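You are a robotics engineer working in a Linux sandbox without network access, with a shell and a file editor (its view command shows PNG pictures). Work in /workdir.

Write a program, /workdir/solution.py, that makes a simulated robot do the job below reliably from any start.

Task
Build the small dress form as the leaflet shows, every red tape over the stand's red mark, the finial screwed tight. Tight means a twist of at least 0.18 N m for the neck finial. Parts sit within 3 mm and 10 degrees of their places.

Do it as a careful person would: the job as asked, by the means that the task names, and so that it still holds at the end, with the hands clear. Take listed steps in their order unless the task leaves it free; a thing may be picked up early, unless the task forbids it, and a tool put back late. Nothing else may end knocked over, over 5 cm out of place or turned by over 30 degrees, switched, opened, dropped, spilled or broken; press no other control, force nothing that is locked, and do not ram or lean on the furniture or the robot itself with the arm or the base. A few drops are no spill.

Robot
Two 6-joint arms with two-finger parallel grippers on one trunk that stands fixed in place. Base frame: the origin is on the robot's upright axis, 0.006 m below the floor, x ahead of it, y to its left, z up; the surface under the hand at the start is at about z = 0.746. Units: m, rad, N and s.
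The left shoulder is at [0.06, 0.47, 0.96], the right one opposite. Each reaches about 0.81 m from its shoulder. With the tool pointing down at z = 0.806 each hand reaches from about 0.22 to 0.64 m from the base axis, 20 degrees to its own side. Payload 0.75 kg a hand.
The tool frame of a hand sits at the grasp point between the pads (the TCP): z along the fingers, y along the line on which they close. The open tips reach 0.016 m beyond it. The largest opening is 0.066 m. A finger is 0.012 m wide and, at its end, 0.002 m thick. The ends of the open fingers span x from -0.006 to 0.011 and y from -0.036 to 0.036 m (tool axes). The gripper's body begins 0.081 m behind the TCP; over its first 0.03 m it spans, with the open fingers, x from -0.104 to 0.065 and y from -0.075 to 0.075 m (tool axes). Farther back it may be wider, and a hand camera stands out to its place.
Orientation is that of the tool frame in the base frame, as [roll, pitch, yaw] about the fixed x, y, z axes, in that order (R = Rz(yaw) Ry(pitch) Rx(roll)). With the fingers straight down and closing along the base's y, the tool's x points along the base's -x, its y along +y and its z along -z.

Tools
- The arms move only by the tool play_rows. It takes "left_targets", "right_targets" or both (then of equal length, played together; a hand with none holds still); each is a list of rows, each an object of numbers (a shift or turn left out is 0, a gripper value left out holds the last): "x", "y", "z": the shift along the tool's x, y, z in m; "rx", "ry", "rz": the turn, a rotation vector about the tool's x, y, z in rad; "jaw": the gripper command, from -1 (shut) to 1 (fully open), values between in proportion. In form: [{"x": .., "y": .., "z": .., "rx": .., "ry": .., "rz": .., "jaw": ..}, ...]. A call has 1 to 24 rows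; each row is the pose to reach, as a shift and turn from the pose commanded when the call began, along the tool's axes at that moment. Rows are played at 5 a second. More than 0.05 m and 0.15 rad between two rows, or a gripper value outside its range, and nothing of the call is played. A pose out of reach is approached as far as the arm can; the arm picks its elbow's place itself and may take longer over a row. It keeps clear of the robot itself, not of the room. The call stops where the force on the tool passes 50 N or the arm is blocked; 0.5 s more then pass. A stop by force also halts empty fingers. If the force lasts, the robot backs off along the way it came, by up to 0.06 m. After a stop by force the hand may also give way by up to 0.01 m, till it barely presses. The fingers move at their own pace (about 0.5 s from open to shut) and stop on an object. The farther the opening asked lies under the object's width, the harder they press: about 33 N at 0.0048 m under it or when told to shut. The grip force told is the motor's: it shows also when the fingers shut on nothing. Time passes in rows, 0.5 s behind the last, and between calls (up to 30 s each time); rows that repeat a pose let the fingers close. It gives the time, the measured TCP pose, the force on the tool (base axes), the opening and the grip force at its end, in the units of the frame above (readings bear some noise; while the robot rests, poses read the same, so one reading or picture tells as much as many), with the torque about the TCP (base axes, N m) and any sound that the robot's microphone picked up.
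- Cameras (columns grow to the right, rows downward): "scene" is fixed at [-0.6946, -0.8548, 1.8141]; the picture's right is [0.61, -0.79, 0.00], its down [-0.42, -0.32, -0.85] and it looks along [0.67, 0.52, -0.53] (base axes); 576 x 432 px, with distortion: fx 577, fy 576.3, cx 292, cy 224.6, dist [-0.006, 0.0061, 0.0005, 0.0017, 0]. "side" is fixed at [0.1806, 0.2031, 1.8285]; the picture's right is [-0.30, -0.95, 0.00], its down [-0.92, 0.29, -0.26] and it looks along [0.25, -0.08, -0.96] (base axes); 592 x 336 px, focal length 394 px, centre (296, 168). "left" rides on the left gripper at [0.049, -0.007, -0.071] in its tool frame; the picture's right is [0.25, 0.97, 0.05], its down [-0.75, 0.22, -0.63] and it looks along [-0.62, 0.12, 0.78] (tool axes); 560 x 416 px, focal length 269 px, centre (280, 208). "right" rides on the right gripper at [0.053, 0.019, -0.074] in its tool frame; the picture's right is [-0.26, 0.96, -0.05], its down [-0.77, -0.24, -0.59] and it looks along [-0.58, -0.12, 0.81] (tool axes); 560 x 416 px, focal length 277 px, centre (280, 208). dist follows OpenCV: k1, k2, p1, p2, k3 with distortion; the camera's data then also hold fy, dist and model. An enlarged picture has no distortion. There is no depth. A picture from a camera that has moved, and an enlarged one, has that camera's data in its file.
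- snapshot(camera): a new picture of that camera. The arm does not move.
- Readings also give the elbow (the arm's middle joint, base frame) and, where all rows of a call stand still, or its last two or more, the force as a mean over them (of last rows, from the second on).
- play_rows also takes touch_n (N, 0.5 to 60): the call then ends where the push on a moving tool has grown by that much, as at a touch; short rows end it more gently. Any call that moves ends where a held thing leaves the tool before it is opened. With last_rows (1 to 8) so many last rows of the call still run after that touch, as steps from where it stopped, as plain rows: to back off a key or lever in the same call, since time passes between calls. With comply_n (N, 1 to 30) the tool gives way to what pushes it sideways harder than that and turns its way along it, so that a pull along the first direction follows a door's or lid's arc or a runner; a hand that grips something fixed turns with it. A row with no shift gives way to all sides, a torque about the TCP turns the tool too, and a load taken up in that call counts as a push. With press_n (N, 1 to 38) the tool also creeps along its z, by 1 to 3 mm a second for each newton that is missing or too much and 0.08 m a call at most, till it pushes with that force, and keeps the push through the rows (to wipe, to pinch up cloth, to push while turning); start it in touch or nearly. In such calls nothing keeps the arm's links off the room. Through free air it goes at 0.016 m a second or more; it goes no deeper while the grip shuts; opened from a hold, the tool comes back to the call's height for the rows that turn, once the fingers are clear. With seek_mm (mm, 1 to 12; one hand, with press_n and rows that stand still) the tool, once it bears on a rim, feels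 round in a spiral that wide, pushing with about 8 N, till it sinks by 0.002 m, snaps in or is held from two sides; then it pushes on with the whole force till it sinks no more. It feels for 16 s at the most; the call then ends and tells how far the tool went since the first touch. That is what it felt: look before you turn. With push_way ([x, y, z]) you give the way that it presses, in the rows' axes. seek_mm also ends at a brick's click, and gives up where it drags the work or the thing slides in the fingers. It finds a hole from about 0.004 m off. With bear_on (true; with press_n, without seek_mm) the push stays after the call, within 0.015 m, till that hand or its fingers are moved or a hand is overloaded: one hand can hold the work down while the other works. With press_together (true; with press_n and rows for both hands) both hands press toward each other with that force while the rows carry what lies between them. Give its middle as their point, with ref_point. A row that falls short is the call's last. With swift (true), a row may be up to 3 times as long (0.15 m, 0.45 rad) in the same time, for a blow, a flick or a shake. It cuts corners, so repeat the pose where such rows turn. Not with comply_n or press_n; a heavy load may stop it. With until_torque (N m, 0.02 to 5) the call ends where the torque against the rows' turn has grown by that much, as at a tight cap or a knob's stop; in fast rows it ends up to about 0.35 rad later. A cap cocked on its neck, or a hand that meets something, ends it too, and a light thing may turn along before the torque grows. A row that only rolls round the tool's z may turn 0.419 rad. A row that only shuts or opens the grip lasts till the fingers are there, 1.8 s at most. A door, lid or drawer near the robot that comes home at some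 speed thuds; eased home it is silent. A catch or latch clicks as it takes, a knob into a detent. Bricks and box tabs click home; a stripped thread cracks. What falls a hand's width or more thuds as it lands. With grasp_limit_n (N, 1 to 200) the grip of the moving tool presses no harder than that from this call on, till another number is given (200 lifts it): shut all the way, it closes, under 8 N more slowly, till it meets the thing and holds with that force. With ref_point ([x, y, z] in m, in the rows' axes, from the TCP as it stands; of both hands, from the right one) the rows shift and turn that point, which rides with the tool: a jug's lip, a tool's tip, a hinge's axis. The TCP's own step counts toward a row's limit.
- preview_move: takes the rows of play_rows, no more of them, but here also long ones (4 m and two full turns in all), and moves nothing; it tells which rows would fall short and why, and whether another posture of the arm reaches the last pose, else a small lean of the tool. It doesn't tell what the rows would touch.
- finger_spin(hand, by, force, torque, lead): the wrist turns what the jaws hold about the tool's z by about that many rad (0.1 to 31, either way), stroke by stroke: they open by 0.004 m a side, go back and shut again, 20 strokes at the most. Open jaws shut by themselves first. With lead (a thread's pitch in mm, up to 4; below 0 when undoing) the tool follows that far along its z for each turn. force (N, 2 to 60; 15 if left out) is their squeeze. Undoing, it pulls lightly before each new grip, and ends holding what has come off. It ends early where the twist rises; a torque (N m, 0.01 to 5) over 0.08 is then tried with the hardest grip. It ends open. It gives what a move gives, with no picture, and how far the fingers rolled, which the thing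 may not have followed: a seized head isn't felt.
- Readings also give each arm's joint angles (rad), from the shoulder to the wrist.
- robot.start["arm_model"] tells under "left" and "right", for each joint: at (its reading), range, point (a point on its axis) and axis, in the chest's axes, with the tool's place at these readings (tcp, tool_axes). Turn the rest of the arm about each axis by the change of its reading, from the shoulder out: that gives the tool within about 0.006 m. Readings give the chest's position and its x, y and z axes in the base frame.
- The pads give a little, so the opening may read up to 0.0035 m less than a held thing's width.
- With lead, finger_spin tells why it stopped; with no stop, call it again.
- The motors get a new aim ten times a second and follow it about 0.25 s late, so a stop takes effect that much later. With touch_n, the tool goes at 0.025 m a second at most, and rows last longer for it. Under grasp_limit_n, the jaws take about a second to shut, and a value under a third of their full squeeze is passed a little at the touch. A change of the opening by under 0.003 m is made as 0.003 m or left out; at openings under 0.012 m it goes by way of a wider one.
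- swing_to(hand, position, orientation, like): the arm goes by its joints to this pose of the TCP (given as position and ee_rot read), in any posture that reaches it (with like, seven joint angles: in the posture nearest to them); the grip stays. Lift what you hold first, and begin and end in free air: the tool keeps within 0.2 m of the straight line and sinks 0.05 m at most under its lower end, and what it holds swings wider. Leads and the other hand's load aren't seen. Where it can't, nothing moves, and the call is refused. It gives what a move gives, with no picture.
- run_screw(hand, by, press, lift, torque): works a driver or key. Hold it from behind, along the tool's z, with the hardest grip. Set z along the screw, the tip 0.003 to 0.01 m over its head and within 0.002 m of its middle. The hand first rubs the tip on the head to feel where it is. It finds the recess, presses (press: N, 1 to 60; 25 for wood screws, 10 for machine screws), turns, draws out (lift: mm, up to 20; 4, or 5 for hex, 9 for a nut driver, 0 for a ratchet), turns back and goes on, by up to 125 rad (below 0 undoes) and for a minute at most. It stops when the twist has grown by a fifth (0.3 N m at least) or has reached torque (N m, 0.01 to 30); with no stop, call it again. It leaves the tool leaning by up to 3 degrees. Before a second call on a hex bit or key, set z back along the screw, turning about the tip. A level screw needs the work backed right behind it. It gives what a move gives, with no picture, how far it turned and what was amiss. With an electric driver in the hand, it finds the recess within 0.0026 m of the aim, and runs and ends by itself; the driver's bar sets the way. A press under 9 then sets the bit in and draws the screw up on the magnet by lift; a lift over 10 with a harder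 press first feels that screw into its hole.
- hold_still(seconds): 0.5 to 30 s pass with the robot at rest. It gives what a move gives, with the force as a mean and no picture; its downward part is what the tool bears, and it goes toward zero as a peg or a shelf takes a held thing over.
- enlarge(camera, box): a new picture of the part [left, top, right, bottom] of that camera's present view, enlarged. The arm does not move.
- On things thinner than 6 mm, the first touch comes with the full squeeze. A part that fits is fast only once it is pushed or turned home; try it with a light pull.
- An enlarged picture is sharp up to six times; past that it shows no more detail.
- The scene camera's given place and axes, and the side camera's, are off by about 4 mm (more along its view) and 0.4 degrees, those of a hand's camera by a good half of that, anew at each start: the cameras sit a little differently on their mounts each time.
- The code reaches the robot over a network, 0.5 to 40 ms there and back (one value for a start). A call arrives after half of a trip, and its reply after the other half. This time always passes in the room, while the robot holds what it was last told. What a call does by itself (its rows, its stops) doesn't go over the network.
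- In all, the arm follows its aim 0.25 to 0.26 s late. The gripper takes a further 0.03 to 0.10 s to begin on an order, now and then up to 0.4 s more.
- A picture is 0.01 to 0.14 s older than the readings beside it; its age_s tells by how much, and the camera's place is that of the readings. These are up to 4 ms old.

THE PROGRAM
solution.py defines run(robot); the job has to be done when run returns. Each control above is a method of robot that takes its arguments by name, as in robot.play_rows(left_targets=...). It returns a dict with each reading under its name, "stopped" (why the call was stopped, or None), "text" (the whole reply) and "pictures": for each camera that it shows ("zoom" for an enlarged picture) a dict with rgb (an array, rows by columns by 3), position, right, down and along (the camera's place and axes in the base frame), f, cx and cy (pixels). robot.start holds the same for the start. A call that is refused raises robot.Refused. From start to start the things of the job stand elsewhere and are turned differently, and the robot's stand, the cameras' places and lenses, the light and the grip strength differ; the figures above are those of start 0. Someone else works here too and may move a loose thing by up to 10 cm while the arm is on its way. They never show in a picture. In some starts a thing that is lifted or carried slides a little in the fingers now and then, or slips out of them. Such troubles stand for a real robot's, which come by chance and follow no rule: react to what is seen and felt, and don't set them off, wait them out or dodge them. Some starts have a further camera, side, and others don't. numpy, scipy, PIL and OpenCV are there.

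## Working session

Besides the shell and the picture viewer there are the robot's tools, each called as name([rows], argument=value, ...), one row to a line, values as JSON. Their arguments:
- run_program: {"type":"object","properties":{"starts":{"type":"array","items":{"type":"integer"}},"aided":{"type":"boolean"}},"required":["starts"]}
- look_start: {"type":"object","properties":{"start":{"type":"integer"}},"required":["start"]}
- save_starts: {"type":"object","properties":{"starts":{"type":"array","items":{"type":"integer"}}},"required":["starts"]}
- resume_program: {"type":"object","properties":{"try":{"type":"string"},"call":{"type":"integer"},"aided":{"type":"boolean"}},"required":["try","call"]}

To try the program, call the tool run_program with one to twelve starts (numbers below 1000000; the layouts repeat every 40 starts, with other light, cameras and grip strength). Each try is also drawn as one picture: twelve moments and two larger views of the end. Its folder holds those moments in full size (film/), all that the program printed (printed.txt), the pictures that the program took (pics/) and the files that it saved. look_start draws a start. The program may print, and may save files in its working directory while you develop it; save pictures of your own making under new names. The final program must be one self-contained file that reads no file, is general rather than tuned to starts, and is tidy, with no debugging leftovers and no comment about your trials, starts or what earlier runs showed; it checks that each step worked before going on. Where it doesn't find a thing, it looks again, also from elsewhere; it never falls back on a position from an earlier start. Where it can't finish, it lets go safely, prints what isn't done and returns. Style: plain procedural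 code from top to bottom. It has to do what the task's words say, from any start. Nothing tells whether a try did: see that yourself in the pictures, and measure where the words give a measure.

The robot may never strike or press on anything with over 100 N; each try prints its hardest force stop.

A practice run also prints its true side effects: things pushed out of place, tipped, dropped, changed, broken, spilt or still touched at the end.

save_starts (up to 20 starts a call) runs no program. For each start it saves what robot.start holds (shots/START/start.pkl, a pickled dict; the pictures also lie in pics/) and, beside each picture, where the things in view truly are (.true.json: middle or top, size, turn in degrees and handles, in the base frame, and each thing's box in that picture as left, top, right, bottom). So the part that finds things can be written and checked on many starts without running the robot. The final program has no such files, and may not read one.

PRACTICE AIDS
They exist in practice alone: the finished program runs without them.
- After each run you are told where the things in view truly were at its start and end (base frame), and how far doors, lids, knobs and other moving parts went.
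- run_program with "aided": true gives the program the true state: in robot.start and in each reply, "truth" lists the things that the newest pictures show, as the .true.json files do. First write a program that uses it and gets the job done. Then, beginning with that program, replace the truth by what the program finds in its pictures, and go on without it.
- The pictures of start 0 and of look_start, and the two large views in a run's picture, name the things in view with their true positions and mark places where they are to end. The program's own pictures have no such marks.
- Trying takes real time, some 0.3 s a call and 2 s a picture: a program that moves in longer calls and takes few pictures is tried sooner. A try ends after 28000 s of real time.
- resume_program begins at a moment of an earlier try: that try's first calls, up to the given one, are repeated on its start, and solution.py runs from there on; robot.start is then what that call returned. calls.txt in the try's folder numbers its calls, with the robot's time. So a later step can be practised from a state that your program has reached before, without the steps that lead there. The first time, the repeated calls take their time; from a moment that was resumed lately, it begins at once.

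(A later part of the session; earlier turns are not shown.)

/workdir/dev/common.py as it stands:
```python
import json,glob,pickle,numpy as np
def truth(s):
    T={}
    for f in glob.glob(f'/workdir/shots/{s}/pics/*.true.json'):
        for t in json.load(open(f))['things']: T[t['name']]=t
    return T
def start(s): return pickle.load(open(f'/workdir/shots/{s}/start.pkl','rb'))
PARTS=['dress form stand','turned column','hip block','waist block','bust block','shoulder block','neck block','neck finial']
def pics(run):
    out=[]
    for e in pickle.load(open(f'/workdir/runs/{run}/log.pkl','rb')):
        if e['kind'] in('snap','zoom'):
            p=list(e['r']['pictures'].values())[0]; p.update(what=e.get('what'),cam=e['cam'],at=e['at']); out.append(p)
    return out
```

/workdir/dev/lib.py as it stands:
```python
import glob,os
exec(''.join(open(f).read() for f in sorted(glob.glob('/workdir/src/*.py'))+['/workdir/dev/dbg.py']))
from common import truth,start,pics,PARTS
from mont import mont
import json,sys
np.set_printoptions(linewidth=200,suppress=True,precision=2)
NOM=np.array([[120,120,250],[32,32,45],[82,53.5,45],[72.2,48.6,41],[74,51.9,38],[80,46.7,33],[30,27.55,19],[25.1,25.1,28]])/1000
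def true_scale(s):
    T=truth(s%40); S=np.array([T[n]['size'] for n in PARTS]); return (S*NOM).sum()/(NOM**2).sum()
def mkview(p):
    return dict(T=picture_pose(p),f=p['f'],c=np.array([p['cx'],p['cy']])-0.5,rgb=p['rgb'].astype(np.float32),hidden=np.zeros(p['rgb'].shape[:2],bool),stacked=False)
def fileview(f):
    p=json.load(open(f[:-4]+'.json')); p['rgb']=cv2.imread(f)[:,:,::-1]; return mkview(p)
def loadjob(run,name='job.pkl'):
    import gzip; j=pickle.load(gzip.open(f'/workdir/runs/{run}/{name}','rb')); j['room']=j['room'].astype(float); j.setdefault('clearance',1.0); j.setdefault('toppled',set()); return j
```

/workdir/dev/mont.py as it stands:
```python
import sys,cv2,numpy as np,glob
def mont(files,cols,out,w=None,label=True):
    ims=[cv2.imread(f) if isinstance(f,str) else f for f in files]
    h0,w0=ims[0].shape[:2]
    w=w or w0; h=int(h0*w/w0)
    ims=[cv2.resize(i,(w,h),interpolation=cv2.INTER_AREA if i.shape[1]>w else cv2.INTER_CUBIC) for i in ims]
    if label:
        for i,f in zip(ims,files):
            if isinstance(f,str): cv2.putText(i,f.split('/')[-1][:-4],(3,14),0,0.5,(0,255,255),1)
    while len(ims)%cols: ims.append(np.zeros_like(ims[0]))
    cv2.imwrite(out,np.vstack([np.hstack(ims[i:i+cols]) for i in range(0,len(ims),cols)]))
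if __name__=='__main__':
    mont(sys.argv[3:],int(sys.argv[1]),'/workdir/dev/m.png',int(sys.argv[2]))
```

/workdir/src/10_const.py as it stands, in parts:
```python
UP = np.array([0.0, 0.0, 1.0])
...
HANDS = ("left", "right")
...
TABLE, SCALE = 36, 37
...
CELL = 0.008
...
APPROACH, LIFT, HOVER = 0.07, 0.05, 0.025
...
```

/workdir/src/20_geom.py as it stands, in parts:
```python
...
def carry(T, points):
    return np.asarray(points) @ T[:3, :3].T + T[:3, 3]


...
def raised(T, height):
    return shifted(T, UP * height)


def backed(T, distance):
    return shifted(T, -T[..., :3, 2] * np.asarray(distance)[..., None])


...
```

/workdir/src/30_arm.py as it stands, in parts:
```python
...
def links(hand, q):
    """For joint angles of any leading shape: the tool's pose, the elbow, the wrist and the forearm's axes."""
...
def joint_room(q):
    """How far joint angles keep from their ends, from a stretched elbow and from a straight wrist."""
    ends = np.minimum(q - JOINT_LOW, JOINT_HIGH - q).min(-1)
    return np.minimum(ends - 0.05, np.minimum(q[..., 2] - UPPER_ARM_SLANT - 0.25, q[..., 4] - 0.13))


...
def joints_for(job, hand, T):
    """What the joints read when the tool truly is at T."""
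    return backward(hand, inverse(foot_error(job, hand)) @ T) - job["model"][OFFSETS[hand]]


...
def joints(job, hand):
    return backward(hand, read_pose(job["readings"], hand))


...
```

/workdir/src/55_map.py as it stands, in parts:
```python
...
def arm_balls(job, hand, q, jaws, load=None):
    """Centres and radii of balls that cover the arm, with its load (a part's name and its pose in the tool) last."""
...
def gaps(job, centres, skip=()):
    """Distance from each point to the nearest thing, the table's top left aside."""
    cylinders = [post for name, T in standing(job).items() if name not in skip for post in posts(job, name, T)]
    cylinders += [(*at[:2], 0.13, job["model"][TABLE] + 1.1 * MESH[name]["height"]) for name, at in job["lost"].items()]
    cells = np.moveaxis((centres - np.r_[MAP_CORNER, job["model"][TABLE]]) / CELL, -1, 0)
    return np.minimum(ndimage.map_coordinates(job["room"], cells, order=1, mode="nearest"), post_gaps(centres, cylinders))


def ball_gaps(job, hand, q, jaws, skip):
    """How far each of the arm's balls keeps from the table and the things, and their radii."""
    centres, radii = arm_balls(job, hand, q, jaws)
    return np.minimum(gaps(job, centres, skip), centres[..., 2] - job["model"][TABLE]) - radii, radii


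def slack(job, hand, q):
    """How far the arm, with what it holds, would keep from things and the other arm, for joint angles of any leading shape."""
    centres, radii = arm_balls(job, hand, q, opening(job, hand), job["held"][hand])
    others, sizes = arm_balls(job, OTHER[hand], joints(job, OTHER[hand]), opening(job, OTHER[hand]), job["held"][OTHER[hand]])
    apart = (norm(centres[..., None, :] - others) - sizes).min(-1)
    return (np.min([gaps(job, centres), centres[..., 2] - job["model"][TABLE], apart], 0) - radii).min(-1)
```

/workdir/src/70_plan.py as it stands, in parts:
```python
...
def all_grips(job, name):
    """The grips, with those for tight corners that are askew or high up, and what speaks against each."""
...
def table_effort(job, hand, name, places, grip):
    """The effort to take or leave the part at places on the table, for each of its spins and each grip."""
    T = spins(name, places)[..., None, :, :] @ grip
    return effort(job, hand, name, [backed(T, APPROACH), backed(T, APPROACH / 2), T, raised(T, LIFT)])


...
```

View /workdir/runs/041_start13/film.png

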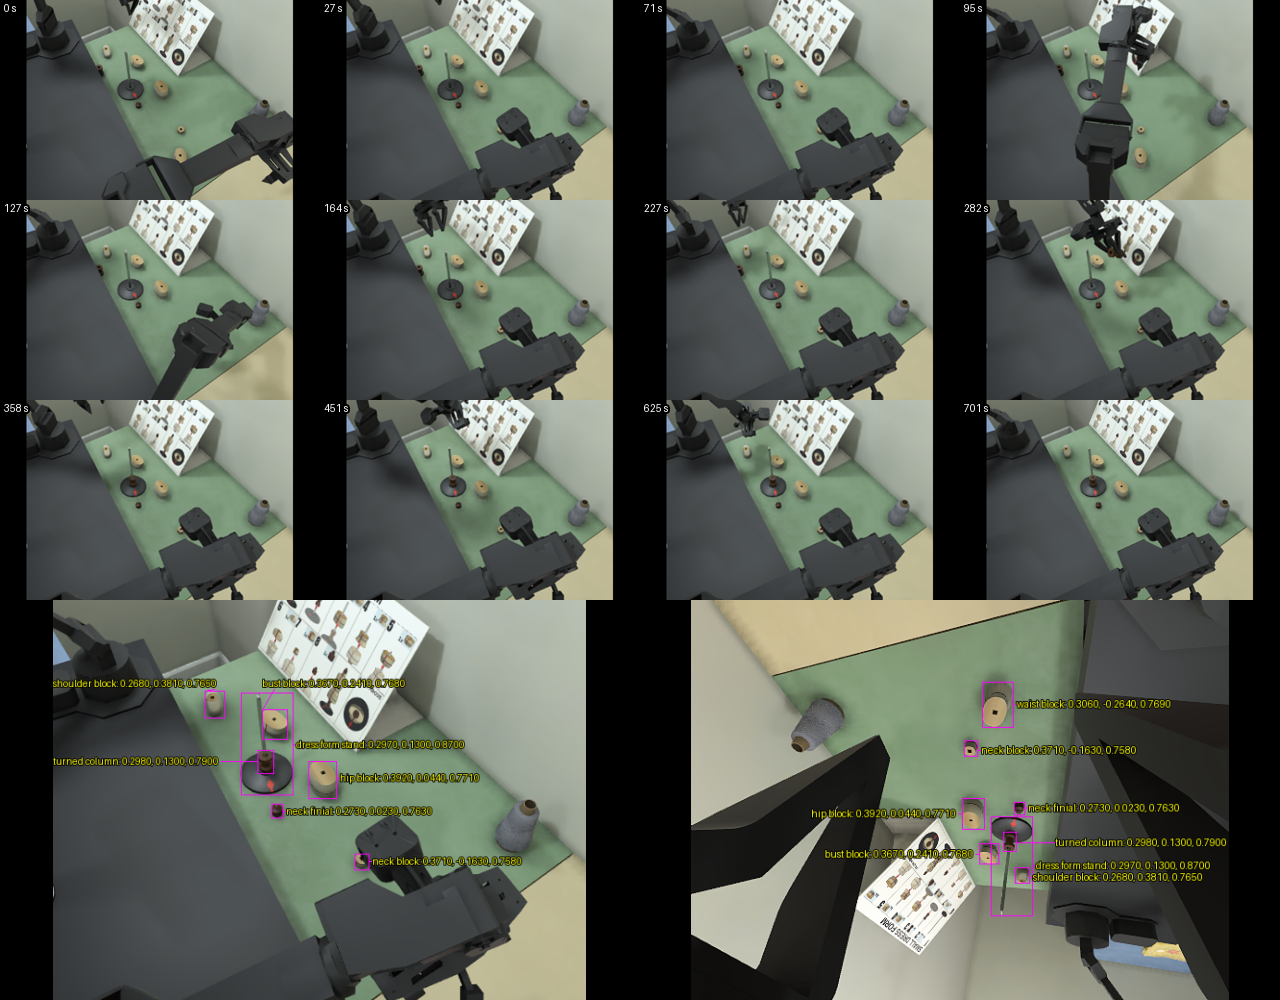

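```bash
cd /workdir/dev; grep -nE "leant|SETBACK|HOLD|> hold" ../runs/041_start83/log.txt | cut -c1-260; cat > q.py <<'E'
from lib import *
j=loadjob('041_start13','job249.pkl')
q=joints(j,'left'); print(q, j['readings']['left_joint angles']); T,e,w,_=links('left',q); print(T[:3,3],e,w, j['readings']['left_elbow']); print(j['readings']['text'][:900]); print(slack(j,'left',q), j['trim'])
c,r=arm_balls(j,'left',q,0.026); print(c[:7], gaps(j,c[:7]))
E
python3 q.py; cat mapv.py; cat ../src/30_arm.py
```

```text
11: SETBACK 124 the column is not where it should be
68: SETBACK 249 the left hand finds no free way
107: SETBACK 341 the bust is not where it should be
150: SETBACK 453 the shoulder is not where it should be
193: SETBACK 564 the neck is not where it should be
242: ODD 695 play_rows {'left hand out of reach, approached as far as the arm can': 'row 13 (row 13: joint 2 at its end (1 is at the shoulder); short by 0.009 m and 0.035 rad)', 'the left forearm leant on something, up to 38 N': '', 'hardest press of base, tru
243: SETBACK 695 the left hand finds no free way
245:  ODD 696 play_rows {'the left forearm leant on something, up to 38 N': '', 'hardest press of base, trunk or arm so far': '38 N'}
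283:  > hold_stand right call 734 t 1264 cpu 103
291:  HOLD True [-6.5, -13.0, 15.4] [  8.45 -39.39  13.54] [0. 0. 0.] 0
[ 1.01  1.15  0.61 -2.19  1.54 -2.35] [1.011, 1.145, 0.0, 0.611, -2.194, 1.545, -2.347]
[0.53 0.03 1.09] [0.22 0.22 1.03] [ 0.37 -0.03  0.97] [0.218, 0.218, 1.0301]
time_s: 273.4
left_position: [0.5262, 0.031, 1.0878]
left_ee_rot: [-0.89, -0.445, -1.51]
left_ft_force: [-6.2, 6.5, 8.8]
left_torque: [-0.08, 0.01, 0.11]
left_opening: 0.0263
left_grasp_force: 33.0
left_joint angles: [1.011, 1.145, 0.0, 0.611, -2.194, 1.545, -2.347]
left_elbow: [0.218, 0.218, 1.0301]
left hand out of reach, approached as far as the arm can: row 3 (row 3: joint 2 at its end (1 is at the shoulder); short by 0.007 m and 0.017 rad)
right_position: [0.2494, -0.4695, 1.1566]
right_ee_rot: [-2.959, 0.148, -1.471]
right_ft_force: [1.8, -0.5, 1.0]
right_torque: [-0.05, -0.08, 0.02]
right_opening: 0.0661
right_grasp_force: 0.1
right_joint angles: [-0.201, -0.599, 0.0, 1.796, 0.199, 1.806, -1.799]
right_elbow: [-0.0578, -0.4462, 1.2408]
left joints allow a turn about the tool's z of: [0.698, -5.236]
the left forearm leant on something, up to 36 N
chest position: [-0.0007, -0.0002, 
-0.024179580543808914 {'left': array([-0.  , -0.  , -0.  , -0.  ,  0.  ,  0.01]), 'right': array([ 0.,  0., -0.,  0.,  0.,  0.])}
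[[0.35 0.   0.98]
 [0.33 0.04 0.99]
 [0.31 0.08 1.  ]
 [0.29 0.11 1.01]
 [0.26 0.15 1.01]
 [0.24 0.18 1.02]
 [0.22 0.22 1.03]] [0.12 0.08 0.04 0.02 0.04 0.08 0.12]
from lib import *
def mapim(job,z=0.02,k=5):
    R=job['room'][:,:,int(z/CELL)]; H=(job['room']<0).sum(2); im=np.zeros(R.shape+(3,),np.uint8)+90; im[job['table']>0]=(120,190,120); im[R<0]=np.c_[H*0,H*0+30,np.minimum(80+H*5,255)].reshape(R.shape[0],3,-1).transpose(0,2,1)[R<0]
    im=cv2.resize(im,None,fx=k,fy=k,interpolation=cv2.INTER_NEAREST); P=lambda p:tuple(int(v) for v in (((np.array(p[:2])-MAP_CORNER)/CELL+.5)*k)[::-1])
    for n,T in job['places'].items():
        cv2.polylines(im,[np.array([P(p) for p in carry(T,MESH[n]['V'][0]*job['model'][SCALE])])],True,(255,255,255),2); cv2.circle(im,P(carry(T,MESH[n]['V'][0,54])),3,(0,0,255),-1)
    im=np.ascontiguousarray(im[::-1,::-1]); h,w=im.shape[:2]
    for n,T in job['places'].items(): p=P(T[:3,3]); cv2.putText(im,n[:2],(w-p[0]-8,h-p[1]+4),0,0.45,(0,0,0))
    return im[25*k:130*k,45*k:180*k]
if __name__=='__main__':
    rows=[]
    for r in sys.argv[1:]:
        r,_,p=r.partition(':'); m=mapim(loadjob(r,'job%s.pkl'%p),k=4); f=glob.glob(f'/workdir/runs/{r}/pics/000_side.png')+glob.glob(f'/workdir/runs/{r}/pics/000_scene.png'); s=cv2.imread(f[0]); s=cv2.resize(s,(m.shape[1],s.shape[0]*m.shape[1]//s.shape[1]))[:306]
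        rows.append(np.vstack([m,s]))
    cv2.imwrite('m.png',np.hstack(rows))

# ---------------------------------------------------------------- the arms' geometry

def links(hand, q):
    """For joint angles of any leading shape: the tool's pose, the elbow, the wrist and the forearm's axes."""
    way = -SIDE[hand]
    waist = rot_z(way * q[..., 0])
    elbow = SHOULDER[hand] + (waist @ rot_y(q[..., 1] + UPPER_ARM_SLANT))[..., 2] * UPPER_ARM
    forearm = waist @ rot_y(q[..., 1] + q[..., 2]) @ rot_z(way * q[..., 3])
    wrist = elbow + forearm[..., 2] * FOREARM
    R = forearm @ rot_y(q[..., 4]) @ rot_z(way * q[..., 5])
    return pose(R, wrist + R[..., 2] * HAND_LENGTH), elbow, wrist, forearm


def forward(hand, q):
    return links(hand, q)[0]


def jacobian(hand, q, point):
    T, elbow, wrist, forearm = links(hand, q)
    way = -SIDE[hand]
    level = rot_z(way * q[0])[:, 1]
    axes = np.array([way * UP, level, level, way * forearm[:, 2], forearm[:, 1], way * T[:3, 2]])
    return np.c_[np.cross(axes, point - np.array([SHOULDER[hand]] * 2 + [elbow] + [wrist] * 3)), axes].T


def backward(hand, T):
    """Joint angles for tool poses of any leading shape; out of reach, the arm is stretched."""
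    way, R = -SIDE[hand], T[..., :3, :3]
    w = T[..., :3, 3] - R[..., 2] * HAND_LENGTH - SHOULDER[hand]
    heading = np.arctan2(w[..., 1], w[..., 0])
    bend = np.arccos(np.clip((norm(w) ** 2 - UPPER_ARM ** 2 - FOREARM ** 2) / (2 * UPPER_ARM * FOREARM), -1, 1))
    lean = np.arctan2(norm(w[..., :2]), w[..., 2]) - np.arctan2(FOREARM * np.sin(bend), UPPER_ARM + FOREARM * np.cos(bend))
    W = rot_y(-lean - bend) @ rot_z(-heading) @ R
    return np.stack([way * heading, lean - UPPER_ARM_SLANT, bend + UPPER_ARM_SLANT, way * np.arctan2(W[..., 1, 2], W[..., 0, 2]),
                     np.arccos(np.clip(W[..., 2, 2], -1, 1)), way * np.arctan2(W[..., 2, 1], -W[..., 2, 0])], -1)


def joint_room(q):
    """How far joint angles keep from their ends, from a stretched elbow and from a straight wrist."""
    ends = np.minimum(q - JOINT_LOW, JOINT_HIGH - q).min(-1)
    return np.minimum(ends - 0.05, np.minimum(q[..., 2] - UPPER_ARM_SLANT - 0.25, q[..., 4] - 0.13))


def foot_error(job, hand):
    return nudged(pose(np.eye(3), SHOULDER[hand]), job["model"][FOOT[hand]]) @ pose(np.eye(3), -SHOULDER[hand])


def true_pose(job, hand, q):
    """Where the tool truly is when the joints read q."""
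    return foot_error(job, hand) @ forward(hand, q + job["model"][OFFSETS[hand]])


def joints_for(job, hand, T):
    """What the joints read when the tool truly is at T."""
    return backward(hand, inverse(foot_error(job, hand)) @ T) - job["model"][OFFSETS[hand]]


def read_pose(readings, hand):
    return pose(Rotation.from_euler("xyz", readings[hand + "_ee_rot"]).as_matrix(), readings[hand + "_position"])


def joints(job, hand):
    return backward(hand, read_pose(job["readings"], hand))


def tool_pose(job, hand):
    return true_pose(job, hand, joints(job, hand))


def opening(job, hand):
    return job["readings"][hand + "_opening"]



def held_pose(job, hand):
    return tool_pose(job, hand) @ job["held"][hand][1]


def tool_for(job, hand, T):
    """The tool pose that brings the held part to T."""
    return T @ inverse(job["held"][hand][1])
```

```bash
cd /workdir; grep -E "ODD" runs/0{30,31,35,39,40,41}*/log.txt | grep -v "{'hardest press" | sed 's/out of reach, approached as far as the arm can//; s/log.txt: *//; s/runs\///; s/play_rows//' | cut -c1-170
```

```text
030_start16/ODD 814  {'stopped': 'stopped in row 3 (left hand): the torque grew by the amount asked; the commanded pose is now the measured one', 'stopped in row 3 (left 
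030_start16/ODD 828  {'stopped': 'stopped in row 3 (left hand): the torque grew by the amount asked; the commanded pose is now the measured one', 'stopped in row 3 (left 
030_start16/ODD 840  {'stopped': 'stopped in row 3 (left hand): the torque grew by the amount asked; the commanded pose is now the measured one', 'stopped in row 3 (left 
030_start16/ODD 850  {'stopped': 'stopped in row 3 (left hand): the torque grew by the amount asked; the commanded pose is now the measured one', 'stopped in row 3 (left 
030_start16/ODD 862  {'stopped': 'stopped in row 3 (left hand): the torque grew by the amount asked; the commanded pose is now the measured one', 'stopped in row 3 (left 
030_start16/ODD 872  {'stopped': 'stopped in row 3 (left hand): the torque grew by the amount asked; the commanded pose is now the measured one', 'stopped in row 3 (left 
030_start16/ODD 879  {'stopped': 'stopped in row 3 (left hand): the torque grew by the amount asked; the commanded pose is now the measured one', 'stopped in row 3 (left 
030_start16/ODD 886  {'stopped': 'stopped in row 3 (left hand): the torque grew by the amount asked; the commanded pose is now the measured one', 'stopped in row 3 (left 
030_start16/ODD 893  {'stopped': 'stopped in row 3 (left hand): the torque grew by the amount asked; the commanded pose is now the measured one', 'stopped in row 3 (left 
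030_start16/ODD 900  {'stopped': 'stopped in row 3 (left hand): the torque grew by the amount asked; the commanded pose is now the measured one', 'stopped in row 3 (left 
030_start16/ODD 908  {'stopped': 'stopped in row 3 (left hand): the torque grew by the amount asked; the commanded pose is now the measured one', 'stopped in row 3 (left 
030_start18/ODD 175  {'stopped': 'stopped in row 19 (left hand): the held thing left the tool; the commanded pose is now the measured one', 'stopped in row 19 (left hand)
030_start18/ODD 225  {'stopped': 'stopped in row 6 (right hand): the held thing left the tool; the commanded pose is now the measured one', 'stopped in row 6 (right hand)
030_start18/ODD 346  {'stopped': 'stopped in row 11 (right hand): the held thing left the tool; the commanded pose is now the measured one', 'stopped in row 11 (right han
031_start22/ODD 756  {'stopped': 'stopped in row 3 (left hand): the torque grew by the amount asked; the commanded pose is now the measured one', 'stopped in row 3 (left 
031_start23/ODD 172  {'stopped': 'stopped in row 2 (right hand): the held thing left the tool; the commanded pose is now the measured one', 'stopped in row 2 (right hand)
031_start23/ODD 385  {'stopped': 'stopped in row 6 (left hand): the held thing left the tool; the commanded pose is now the measured one', 'stopped in row 6 (left hand)':
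031_start23/ODD 594  {'right hand ': 'row 16 (row 16: joint 2 at its end (1 is at the shoulder); short by 0.001 m and 0.052 rad)'}
031_start23/ODD 595  {'right hand ': 'row 1 (row 1: joint 2 at its end (1 is at the shoulder); short by 0.001 m and 0.122 rad)'}
031_start23/ODD 596  {'right hand ': 'row 2 (row 2: joint 2 at its end (1 is at the shoulder); short by 0.004 m and 0.07 rad)'}
031_start30/ODD 676  {'stopped': 'stopped in row 3 (left hand): the torque grew by the amount asked; the commanded pose is now the measured one', 'stopped in row 3 (left 
031_start30/ODD 690  {'stopped': 'stopped in row 3 (left hand): the torque grew by the amount asked; the commanded pose is now the measured one', 'stopped in row 3 (left 
031_start30/ODD 698  {'stopped': 'stopped in row 3 (left hand): the torque grew by the amount asked; the commanded pose is now the measured one', 'stopped in row 3 (left 
031_start30/ODD 709  {'stopped': 'stopped in row 3 (left hand): the torque grew by the amount asked; the commanded pose is now the measured one', 'stopped in row 3 (left 
031_start30/ODD 720  {'stopped': 'stopped in row 3 (left hand): the torque grew by the amount asked; the commanded pose is now the measured one', 'stopped in row 3 (left 
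031_start30/ODD 731  {'stopped': 'stopped in row 3 (left hand): the torque grew by the amount asked; the commanded pose is now the measured one', 'stopped in row 3 (left 
031_start30/ODD 738  {'stopped': 'stopped in row 3 (left hand): the torque grew by the amount asked; the commanded pose is now the measured one', 'stopped in row 3 (left 
031_start30/ODD 747  {'stopped': 'stopped in row 3 (left hand): the torque grew by the amount asked; the commanded pose is now the measured one', 'stopped in row 3 (left 
031_start30/ODD 754  {'stopped': 'stopped in row 3 (left hand): the torque grew by the amount asked; the commanded pose is now the measured one', 'stopped in row 3 (left 
031_start30/ODD 764  {'stopped': 'stopped in row 3 (left hand): the torque grew by the amount asked; the commanded pose is now the measured one', 'stopped in row 3 (left 
031_start30/ODD 773  {'stopped': 'stopped in row 2 (left hand): the torque grew by the amount asked; the commanded pose is now the measured one', 'stopped in row 2 (left 
031_start30/ODD 783  {'stopped': 'stopped in row 2 (left hand): the torque grew by the amount asked; the commanded pose is now the measured one', 'stopped in row 2 (left 
031_start30/ODD 792  {'stopped': 'stopped in row 3 (left hand): the torque grew by the amount asked; the commanded pose is now the measured one', 'stopped in row 3 (left 
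031_start30/ODD 800  {'stopped': 'stopped in row 3 (left hand): the torque grew by the amount asked; the commanded pose is now the measured one', 'stopped in row 3 (left 
031_start30/ODD 811  {'stopped': 'stopped in row 3 (left hand): the torque grew by the amount asked; the commanded pose is now the measured one', 'stopped in row 3 (left 
031_start30/ODD 822  {'stopped': 'stopped in row 3 (left hand): the torque grew by the amount asked; the commanded pose is now the measured one', 'stopped in row 3 (left 
031_start30/ODD 833  {'stopped': 'stopped in row 3 (left hand): the torque grew by the amount asked; the commanded pose is now the measured one', 'stopped in row 3 (left 
035_start33/ODD 243  {'stopped': 'stopped in row 14 (left hand): the held thing left the tool; the commanded pose is now the measured one', 'heard': 'thud', 'stopped in r
035_start35/ODD 372  {'stopped': 'stopped in row 9 (left hand): the held thing left the tool; the commanded pose is now the measured one', 'heard': 'thud', 'stopped in ro
035_start37/ODD 288  {'right hand ': "row 11 (row 11: the arm would meet the robot's body; short by 0.003 m and 0.0 rad)"}
035_start37/ODD 289  {'right hand ': "row 1 (row 1: the arm would meet the robot's body; short by 0.008 m and 0.035 rad)"}
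035_start37/ODD 290  {'right hand ': "row 1 (row 1: the arm would meet the robot's body; short by 0.007 m and 0.035 rad)"}
035_start37/ODD 291  {'right hand ': "row 1 (row 1: the arm would meet the robot's body; short by 0.008 m and 0.035 rad)"}
035_start37/ODD 292  {'right hand ': "row 1 (row 1: the arm would meet the robot's body; short by 0.006 m and 0.035 rad)"}
039_start3/ODD 601  {'stopped': 'stopped in row 9 (left hand): the held thing left the tool; the commanded pose is now the measured one', 'heard': 'thud', 'stopped in row
040_start43/ODD 179  {'left hand ': "row 15 (row 15: the arm would meet the robot's body; short by 0.01 m and 0.017 rad)"}
040_start43/ODD 190  {'stopped': 'stopped in row 6 (left hand): the held thing left the tool; the commanded pose is now the measured one', 'stopped in row 6 (left hand)':
041_start13/ODD 208  {'left hand ': "row 7 (row 7: the arm would meet the robot's body; short by 0.008 m and 0.0 rad)"}
041_start13/ODD 227  {'left hand ': "row 7 (row 7: the arm would meet the robot's body; short by 0.004 m and 0.0 rad)"}
041_start13/ODD 248  {'the left forearm leant on something, up to 11 N': ''}
041_start13/ODD 249  {'left hand ': 'row 3 (row 3: joint 2 at its end (1 is at the shoulder); short by 0.007 m and 0.017 rad)', 'the left forearm leant on something, up t
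041_start13/ODD 250  {'the left forearm leant on something, up to 35 N': '', 'hardest press of base, trunk or arm so far': '36 N'}
041_start13/ODD 285  {'left hand ': "row 1 (row 1: the arm can't take that pose from this posture; short by 0.0 m and 0.052 rad)", 'hardest press of base, trunk or arm so
041_start41/ODD 164  {'stopped': 'stopped in row 6 (left hand): the held thing left the tool; the commanded pose is now the measured one', 'stopped in row 6 (left hand)':
041_start41/ODD 407  {'right hand ': 'row 16 (row 16: joint 2 at its end (1 is at the shoulder); short by 0.005 m and 0.087 rad)'}
041_start41/ODD 443  {'stopped': 'stopped in row 16 (left hand): the held thing left the tool; the commanded pose is now the measured one', 'stopped in row 16 (left hand)
041_start83/ODD 249  {'left hand ': 'row 18 (row 18: joint 2 at its end (1 is at the shoulder); short by 0.01 m and 0.017 rad)'}
041_start83/ODD 695  {'left hand ': 'row 13 (row 13: joint 2 at its end (1 is at the shoulder); short by 0.009 m and 0.035 rad)', 'the left forearm leant on something, up
041_start83/ODD 696  {'the left forearm leant on something, up to 38 N': '', 'hardest press of base, trunk or arm so far': '38 N'}
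041_start83/ODD 730  {'stopped': 'stopped in row 16 (left hand): the held thing left the tool; the commanded pose is now the measured one', 'hardest press of base, trunk 
```

```bash
cd /workdir/dev; sed -n 58,72p ../runs/041_start83/log.txt | cut -c1-170; sed -n 236,247p ../runs/041_start83/log.txt | cut -c1-170; sed -n '246,250p;692,697p' ../runs/041_start83/calls.txt; cat > q.py <<'E'
from lib import *
for r,p,h in (('041_start83','job249.pkl','left'),('041_start83','job695.pkl','left')):
    j=loadjob(r,p); q=joints(j,h); print(q, j['readings'][h+'_joint angles']); T,e,w,_=links(h,q); print(T[:3,3],e,w, slack(j,h,q), j['places']['stand'][:3,3], j['trim'][h])
print(start(0)['arm_model']['left'])
E
python3 q.py
```

```text
  lower 105 (tip-85) lag 0.6 [ 0.47 -0.3 ] [1.2, 0.6, 1.2]
  lower 65 (tip-125) lag -0.0 [ 0.45 -0.13] [0.7, -0.3, 1.5]
  lower 25 (tip-165) lag 1.5 [ 0.35 -0.43] [1.3, 1.0, 2.2]
  lower -4 (tip-194) lag 4.2 [ 0.21 -0.7 ] [-5.4, 9.0, 9.7]
  look 234 left hip True 0.86 0.88 off [ 0.5 -0.6  0.2 -0.5  0.1 -0.4] err [ 0.6  2.9  0.9 -0.   0. ]
 > take left waist call 234 t 348 cpu 32
  look 236 left waist True 0.97 0.8 off [-0.2 -0.4 -0.1 -0.  -0.   0.2] err [-3.   3.  -0.6  1.1  0. ]
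  in hand 242 waist 0.91 0.89 opening 0.066 moved [-0.1 -0.  -0.5  0.   0.  -0. ] err [-3.3  2.8 -0.7  1.2  0. ]
  in hand 245 waist 0.92 0.89 opening 0.0442 moved [-0.5  0.   0.3  0.   0.1  0. ] err [-3.2  3.2  0.   1.   0. ]
 ODD 249 play_rows {'left hand out of reach, approached as far as the arm can': 'row 18 (row 18: joint 2 at its end (1 is at the shoulder); short by 0.01 m and 0.017 rad)
 SETBACK 249 the left hand finds no free way
 > set_down left call 249 t 386 cpu 38
  STOPOVER [412.    84.   731.68] slant 0.0
  in hand 252 waist 0.94 0.88 opening 0.0432 moved [ 0.2 -0.1 -1.7  0.7 -4.4  0.6] err [ 0.5  4.2 -0.   0.8  5. ]
  look 259 left waist True 0.97 0.74 off [ 0.6 -0.5 -0.3 -0.1  0.   0.1] err [ 1.2  3.7 -0.6  0.7  0. ]
 look 683 left stand True 0.97 0.85 off [-0.  -1.  -0.7 -0.1  0.   0.1] err [ 0.9  1.6 -0.1  1.   0. ]
 STAND [284.87  76.08] 69.9829
 > take left finial call 683 t 1191 cpu 101
  look 685 left finial True 0.96 1.0 off [0.  0.2 0.4 0.6 0.1 0.7] err [-0.5  4.4  0.6  0.   0. ]
  in hand 689 finial 0.92 1.0 opening 0.0518 moved [-0.3 -0.2  0.1  0.1  0.   0. ] err [-0.8  4.1  0.6  0.   0. ]
  in hand 692 finial 0.94 1.0 opening 0.0242 moved [ 1.6  0.3  0.6 -0.1 -0.2 -0. ] err [-1.2  4.1  0.7  0.   0. ]
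 ODD 695 play_rows {'left hand out of reach, approached as far as the arm can': 'row 13 (row 13: joint 2 at its end (1 is at the shoulder); short by 0.009 m and 0.035 rad
 SETBACK 695 the left hand finds no free way
 > screw_on left call 695 t 1215 cpu 103
  ODD 696 play_rows {'the left forearm leant on something, up to 38 N': '', 'hardest press of base, trunk or arm so far': '38 N'}
  ODD 697 play_rows {'hardest press of base, trunk or arm so far': '38 N'}
  look 698 right stand True 0.97 0.9 off [ 0.1  2.7 -0.9 -0.2 -0.  -0.4] err [ 2.   4.7 -0.4  0.6  0. ]
246 372.9 s play_rows
247 377.4 s play_rows
248 382.2 s play_rows
249 386.3 s play_rows
250 392.7 s play_rows
692 1203.0 s enlarge
693 1208.2 s play_rows
694 1212.1 s play_rows
695 1215.3 s play_rows
696 1218.8 s play_rows
697 1222.1 s play_rows
[ 1.22  1.23  0.83 -2.19  0.51  2.78] [1.223, 1.225, 0.0, 0.824, -2.187, 0.51, 2.772]
[ 0.39 -0.21  0.84] [0.16 0.19 1.01] [ 0.25 -0.06  0.87] 0.019692381248242408 [0.28 0.08 0.73] [ 0.    0.    0.    0.01 -0.   -0.  ]
[ 1.1   1.17  0.4  -0.48  1.73 -0.45] [1.096, 1.173, 0.0, 0.396, -0.478, 1.731, -0.456]
[0.4  0.01 0.85] [0.2  0.2  1.02] [ 0.33 -0.06  1.02] -0.005142758872190865 [0.28 0.08 0.73] [ 0.  0. -0.  0.  0. -0.]
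{'at': [0.77859, 0.40911, 0.0, 1.30062, -0.00052, 1.44583, 0.77667], 'range': [[-3.05433, 3.05433], [-1.81514, 1.22173], [0.0, 0.0], [0.03491, 3.10669], [-3.05433, 3.05433], [-1.8326, 2.19911], [-3.05433, 3.05433]], 'point': [[0.06, 0.47, -0.0481], [0.06, 0.47, 0.0], [0.06, 0.47, 0.0], [0.1838, 0.3478, 0.2516], [0.3248, 0.2087, 0.2239], [0.3953, 0.1392, 0.21], [0.3943, 0.1402, 0.1053]], 'axis': [[0.0, 0.0, -1.0], [0.7023, 0.7119, 0.0], [0.0, 0.0, 0.0], [0.7023, 0.7119, 0.0], [-0.705, 0.6956, 0.1385], [0.7024, 0.7118, 0.0005], [0.0095, -0.0101, 0.9999]], 'slides': [False, False, False, False, False, False, False], 'tcp': [0.3935, 0.1412, 0.0103], 'tool_axes': [[-1.0, 0.0012, 0.0087], [0.0013, 0.9999, 0.0101], [-0.0087, 0.0101, -0.9999]]}
```

```bash
cd /workdir/dev; cat > q.py <<'E'
from lib import *
j=loadjob('041_start98','job392.pkl'); j['clearance']=1.0
T=j['places']['waist']; print(T, j['toppled'], j['lost'], j['places']['stand'][:3,3], j['mounted'])
g,d=all_grips(j,'waist'); print(len(g), np.isfinite(d).sum())
for h in HANDS:
    for jj in (dict(j,places={}), j):
        e=table_effort(jj,h,'waist',T,g); print(h,np.isfinite(e).sum(), np.isfinite(e+d).sum())
print(gaps(dict(j,places={}),carry(T,UP*0.02)[None]+np.arange(0,0.2,0.02)[:,None]*UP))
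E
python3 q.py; python3 mapv.py 041_start98:392
```

```text
[[-0.85  0.    0.53  0.33]
 [ 0.53  0.03  0.85  0.03]
 [-0.02  1.   -0.03  0.76]
 [ 0.    0.    0.    1.  ]] {'waist'} {} [ 0.29 -0.22  0.74] ['column', 'hip']
368 312
left 0 0
left 0 0
right 0 0
right 0 0
[0.05 0.05 0.06 0.07 0.08 0.08 0.09 0.1  0.11 0.11]
```

View /workdir/dev/m.png

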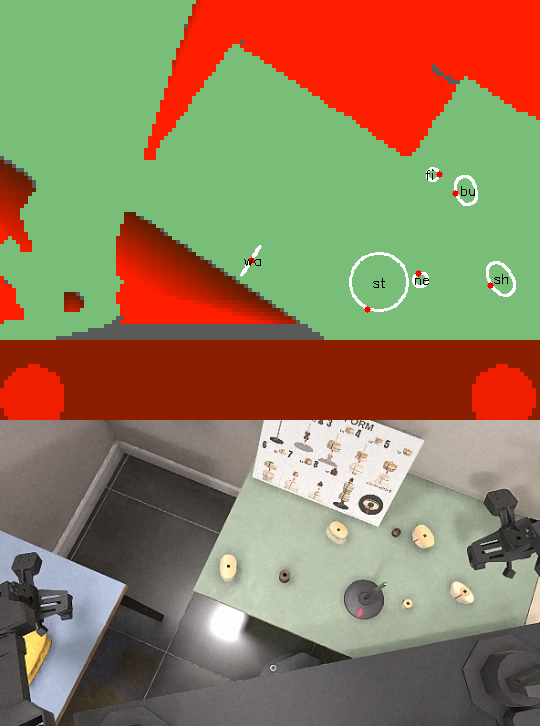

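```bash
cd /workdir/dev; cat > q.py <<'E'
from lib import *
j=loadjob('041_start98','job392.pkl'); j['clearance']=1.0
T=j['places']['waist']; g,d=all_grips(j,'waist'); j['places']={}
P=T@g; k=np.flatnonzero((P[:,2,2]<-0.6)&(abs(P[:,2,1])<0.2)); print(len(k))
for h in HANDS:
    for i in k[-14:]:
        A=P[i]; q=joints_for(j,h,np.array([backed(A,APPROACH),backed(A,APPROACH/2),A,raised(A,LIFT)])); gap,r=ball_gaps(j,h,q,0.066,set()); 
        print(h,A[:3,2],(A[2,3]-j['model'][TABLE]).round(3),'room',joint_room(q).min().round(2),'diff',abs(np.diff(q,axis=0)).max().round(2),'gap',gap.min().round(3),np.unravel_index(gap.argmin(),gap.shape)[1])
E
python3 q.py
```

```text
50
left [ 0.6  -0.4  -0.69] 0.038 room 0.23 diff 0.31 gap -0.051 22
left [ 0.6  -0.4  -0.69] 0.034 room 0.24 diff 0.3 gap -0.058 22
left [ 0.42 -0.29 -0.86] 0.04 room 0.15 diff 0.25 gap -0.056 0
left [ 0.42 -0.29 -0.86] 0.038 room 0.15 diff 0.26 gap -0.054 0
left [ 0.22 -0.17 -0.96] 0.042 room 0.45 diff 0.12 gap -0.038 1
left [ 0.22 -0.17 -0.96] 0.04 room 0.44 diff 0.12 gap -0.048 16
left [-0.42  0.24 -0.87] 0.045 room -0.25 diff 0.08 gap -0.074 6
left [-0.42  0.24 -0.87] 0.048 room -0.25 diff 0.16 gap -0.068 6
left [-0.6   0.35 -0.72] 0.04 room -0.26 diff 0.08 gap -0.078 6
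left [-0.6   0.35 -0.72] 0.044 room -0.25 diff 0.08 gap -0.078 6
left [ 0.6  -0.4  -0.69] 0.043 room 0.24 diff 0.32 gap -0.052 23
left [ 0.6  -0.4  -0.69] 0.04 room 0.24 diff 0.31 gap -0.054 22
left [ 0.42 -0.29 -0.86] 0.047 room 0.16 diff 0.24 gap -0.052 0
left [ 0.42 -0.29 -0.86] 0.045 room 0.16 diff 0.26 gap -0.054 0
right [ 0.6  -0.4  -0.69] 0.038 room -0.28 diff 0.08 gap -0.042 15
right [ 0.6  -0.4  -0.69] 0.034 room -0.29 diff 0.08 gap -0.047 22
right [ 0.42 -0.29 -0.86] 0.04 room -0.26 diff 0.08 gap -0.052 1
right [ 0.42 -0.29 -0.86] 0.038 room -0.26 diff 0.08 gap -0.052 1
right [ 0.22 -0.17 -0.96] 0.042 room -0.26 diff 0.12 gap -0.038 2
right [ 0.22 -0.17 -0.96] 0.04 room -0.26 diff 0.08 gap -0.048 16
right [-0.42  0.24 -0.87] 0.045 room -0.26 diff 0.2 gap 0.029 25
right [-0.42  0.24 -0.87] 0.048 room -0.26 diff 0.22 gap 0.028 37
right [-0.6   0.35 -0.72] 0.04 room -0.27 diff 0.08 gap 0.026 25
right [-0.6   0.35 -0.72] 0.044 room -0.26 diff 0.08 gap 0.025 37
right [ 0.6  -0.4  -0.69] 0.043 room -0.27 diff 0.08 gap -0.044 15
right [ 0.6  -0.4  -0.69] 0.04 room -0.28 diff 0.08 gap -0.047 23
right [ 0.42 -0.29 -0.86] 0.047 room -0.26 diff 0.08 gap -0.054 0
right [ 0.42 -0.29 -0.86] 0.045 room -0.26 diff 0.08 gap -0.056 0
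```

```bash
cd /workdir/dev; cat ../src/45_table.py; sed -n 58,60p ../src/55_map.py; cat > q.py <<'E'
from lib import *
o=[]
for d in sorted(glob.glob('../runs/0[34]*/job.pkl')):
    r=d.split('/')[2]
    if r[:3] not in('030','031','035','039','040','041'): continue
    j=loadjob(r); o.append('%s:%.2f'%(r.replace('_start','.'),(j['table']>0).sum()*CELL**2))
print(' '.join(o))
E
python3 q.py
```

```text
# ---------------------------------------------------------------- telling things from the table

def finger_mask(view, tool, opening):
    mask = np.zeros(view["rgb"].shape[:2], np.uint8)
    for side in (-1, 1):
        uv, depth = project(view, carry(tool, (FINGER + [0, opening / 2, 0]) * [1, side, 1]))
        for k in range(len(FINGER) - 1):
            fill_hull(mask, uv[k:k + 2].reshape(-1, 2))
    return cv2.distanceTransform(1 - mask, cv2.DIST_L2, 3) < 0.03 * view["f"]


def on_level(view, uv, z):
    """Where the rays through these pixels meet the height z; far off for rays that don't."""
    ray = np.concatenate([(uv - view["c"]) / view["f"], np.ones(uv.shape[:-1] + (1,))], -1) @ view["T"][:3, :3].T
    return view["T"][:3, 3] + ray * (z - view["T"][2, 3]) / np.minimum(ray[..., 2:], -1e-3)


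def pixel_grid(view):
    return np.indices(view["rgb"].shape[:2])[::-1].transpose(1, 2, 0)


def tint(view):
    """Redness and blueness against green, which shadows leave nearly as they are."""
    light = np.log(cv2.GaussianBlur(view["rgb"], (0, 0), 1.0) + 8)
    return light[..., ::2] - light[..., 1:2]


def common_tints(tints):
    count = np.histogram2d(*tints.T, 120, [(-1.2, 1.2)] * 2)[0]
    count = ndimage.gaussian_filter(count, 1.2)
    peaks = np.argwhere((count == ndimage.maximum_filter(count, 5)) & (count > 0.15 * count.max()))
    return sorted(((peaks + 0.5) * 0.02 - 1.2).tolist(), key=lambda t: t[0] + 0.3 * t[1])


def table_tint(views, table_z):
    """The greenest of the colours that are common in the work space."""
    tints = []
    for view in views:
        at = on_level(view, pixel_grid(view), table_z)
        near = (norm((at[..., :2] - [0.4, 0]) / [0.2, 0.38]) < 1) & ~view["hidden"] & (view["rgb"][..., 1] > 55)
        tints.append(tint(view)[near])
    return np.array(common_tints(np.concatenate(tints))[0])


def like_tint(view, colour):
    """Mask of the pixels that show a bare top of about this tint."""
    tints, green = tint(view), cv2.GaussianBlur(view["rgb"][..., 1], (0, 0), 1.0)
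    usable = ~view["hidden"] & (view["rgb"][..., 0] < 245)
    for width in (0.09, 0.06):
        near = (norm(tints - colour) < width) & usable & (green > 55)
        if near.sum() < 1500:
            return np.zeros(green.shape, bool)
        colour = np.median(tints[near], 0)
    shade = green / np.median(green[near])
    mask = (norm((tints - colour) / [0.07, 0.1]) < 1) & (shade > 0.35) & (shade < 1.6) & usable
    labels, _ = ndimage.label(ndimage.binary_opening(mask))
    return (labels > 0) & (np.bincount(labels.ravel())[labels] > 400)


def blobs(view, colour, table_z):
    """Patches of a part's size that stand out from the bare table, or that are redder than what is round them."""
    spokes = rot_z(circle(24))[:, :2, 0]
    found = []
    for ground in (view["bare"], cv2.GaussianBlur(tint(view)[..., 0], (0, 0), 1.5) < colour[0] + 0.19):
        depth = cv2.distanceTransform(np.pad(~ground & ~view["hidden"], 1).astype(np.uint8), cv2.DIST_L2, 5)[1:-1, 1:-1]
        smooth = cv2.GaussianBlur(depth, (0, 0), 3)
        peaks = np.argwhere((smooth == ndimage.maximum_filter(smooth, 7)) & (depth > 4))[:, ::-1]
        for uv in peaks[np.argsort(-lookup(depth, peaks))]:
            place = on_level(view, uv, table_z + 0.016)
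            pixel, size = project(view, place)[1] / view["f"], lookup(depth, uv)
            ring = uv + spokes * (1.45 * size + 3)
            free = lookup(ground, ring)
            if 0.008 < size * pixel < 0.08 and pixel < 0.0022 and free.mean() > 0.4 and all(norm(uv - b["uv"]) > 1.3 * b["size"] for b in found):
                shade = np.median(lookup(view["rgb"], uv + spokes * size * 0.55)[:, 1]) / np.median(lookup(view["rgb"], ring[free])[:, 1] + 1)
                found.append(dict(uv=uv, size=size, place=place, radius=size * pixel, shade=shade))
    return found
    job["room"] = (ndimage.distance_transform_edt(~solid) - ndimage.distance_transform_edt(solid) - 0.5 + solid) * CELL
    job["table"] = ndimage.distance_transform_edt(bare & (xy[..., 0] > DECK_FRONT)) * CELL

030.10:0.38 030.11:0.40 030.12:0.41 030.14:0.43 030.15:0.43 030.16:0.44 030.17:0.43 030.18:0.39 030.19:0.42 030.20:0.42 030.4:0.42 030.9:0.44 031.21:0.44 031.22:0.45 031.23:0.44 031.24:0.43 031.25:0.41 031.26:0.39 031.28:0.42 031.29:0.44 031.30:0.43 031.31:0.43 031.32:0.43 031.49:0.43 035.25:0.41 035.30:0.43 035.33:0.45 035.34:0.43 035.35:0.43 035.36:0.44 035.37:0.44 035.38:0.44 035.39:0.44 035.40:0.42 035.43:0.39 035.45:0.42 039.18:0.40 039.3:0.38 040.1:0.44 040.38:0.44 040.43:0.39 040.58:0.39 041.13:0.39 041.41:0.44 041.83:0.39 041.98:0.78
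```

```bash
cd /workdir/dev; cat replay.py; grep -n "def dump" -A4 dbg.py; cat > q.py <<'E'
from lib import *
for d in sorted(glob.glob('../runs/0[34]*/job.pkl')):
    r=d.split('/')[2]
    if r[:3] not in('035','039','040','041'): continue
    j=loadjob(r); print(r, j['tint'], end='; ')
E
python3 q.py | sed "s/array//g; s/'left': //g; s/'right': //g"
```

```text
import lib
from lib import *
LAST={}
_fit=lib.fit_shape
def _f(view,*a):
    f=_fit(view,*a)
    if f and (LAST.get('view') is not view or f['score']>LAST['fit']['score']): LAST['view'],LAST['fit']=view,f
    return f
lib.fit_shape=_f
class Pic:
    def __init__(s,run,n):
        L=[int(l.split()[0]) for l in open(f'/workdir/runs/{run}/calls.txt') if 'enlarge' in l or 'snapshot' in l]; F=sorted((int(os.path.basename(f).split('_')[0]),f) for f in glob.glob(f'/workdir/runs/{run}/pics/*.png')); f=s.file=F[-len(L):][L.index(n)][1]; p=json.load(open(f[:-4]+'.json')); p['rgb']=cv2.imread(f)[:,:,::-1]; s.p=p
    def enlarge(s,**k): return dict(pictures=dict(zoom=s.p))
    def snapshot(s,camera): return dict(pictures={camera:s.p})
def setup(job,run,n,hand):
    job['robot']=Pic(run,n); T=picture_pose(job['robot'].p)@inverse(job['mount'][hand])
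    job['readings']=dict(job['readings'],**{hand+'_position':T[:3,3],hand+'_ee_rot':Rotation.from_matrix(T[:3,:3]).as_euler('xyz')}); LAST.clear()
_C={}
def again(run,n,do=True):
    if run not in _C: _C[run]=loadjob(run),pickle.load(open(f'/workdir/runs/{run}/rec.pkl','rb'))
    job,R=_C[run]; a,j=R[n]; job=dict(job,**j); job['robot']=Pic(run,n); LAST.clear()
    return job,a,do and getattr(lib,a[0])(job,*(a[1:4] if a[0]=='see_in_hand' else a[1:]))
def sheet(I,n=5):
    n=min(len(I),n); I=I+[I[0]*0]*(-len(I)%n); cv2.imwrite('/workdir/dev/m.png',np.vstack([np.hstack(I[i:i+n]) for i in range(0,len(I),n)]))
if __name__=='__main__':
    I=[]
    for a in sys.argv[1:]:
        run,calls=a.split(':')
        for c in calls.split(','):
            again(run,int(c)); I.append(draw(LAST['view'],LAST['fit'],320,c) if LAST else cv2.resize(Pic(run,int(c)).p['rgb'][:,:,::-1],(320,320)))
    sheet(I,4)
43:def dump(job,name='job.pkl'):
44-    import gzip
45-    j={k:v for k,v in job.items() if k!='robot'}; j['views']=[]; j['readings']={a:b for a,b in j['readings'].items() if a!='pictures'}
46-    j['room']=(np.round(np.minimum(j['room'],0.12)*1000)/1000).astype(np.float16); j['lens']={h:dict(p,rgb=np.zeros_like(p['rgb'])) for h,p in j['lens'].items()}
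47-    with gzip.open(name,'wb',compresslevel=3) as f: pickle.dump(j,f)
035_start25 {([-0.07, -0.13]), ([-0.17, -0.19])}; 035_start30 {([-0.07, -0.11]), ([-0.01, -0.09])}; 035_start33 {([-0.09, -0.15]), ([-0.13, -0.19])}; 035_start34 {([-0.17, -0.29]), ([-0.15, -0.33])}; 035_start35 {([-0.17, -0.19]), ([-0.13, -0.15])}; 035_start36 {([-0.13, -0.25]), ([-0.11, -0.21])}; 035_start37 {([-0.03, -0.23]), ([ 0.01, -0.09])}; 035_start38 {([-0.15, -0.03]), ([-0.07, -0.13])}; 035_start39 {([-0.13, -0.23]), ([-0.09, -0.19])}; 035_start40 {([-0.13, -0.25]), ([-0.17, -0.27])}; 035_start43 {([-0.13, -0.29]), ([-0.09, -0.19])}; 035_start45 {([-0.03, -0.19]), ([-0.13, -0.23])}; 039_start18 {([-0.15, -0.21]), ([-0.09, -0.15])}; 039_start3 {([-0.03, -0.27]), ([-0.05, -0.21])}; 040_start1 {([-0.07, -0.21]), ([-0.09, -0.29])}; 040_start38 {([-0.15, -0.03]), ([-0.07, -0.13])}; 040_start43 {([-0.13, -0.29]), ([-0.09, -0.19])}; 040_start58 {([-0.01, -0.17]), ([-0.05, -0.23])}; 041_start13 {([-0.11, -0.21]), ([-0.19, -0.17])}; 041_start41 {([-0.03, -0.17]), ([-0.15, -0.11])}; 041_start83 {([-0.11, -0.17]), ([-0.11, -0.23])}; 041_start98 {([-0.11, -0.13]), ([-0.15, -0.15])}; 
```

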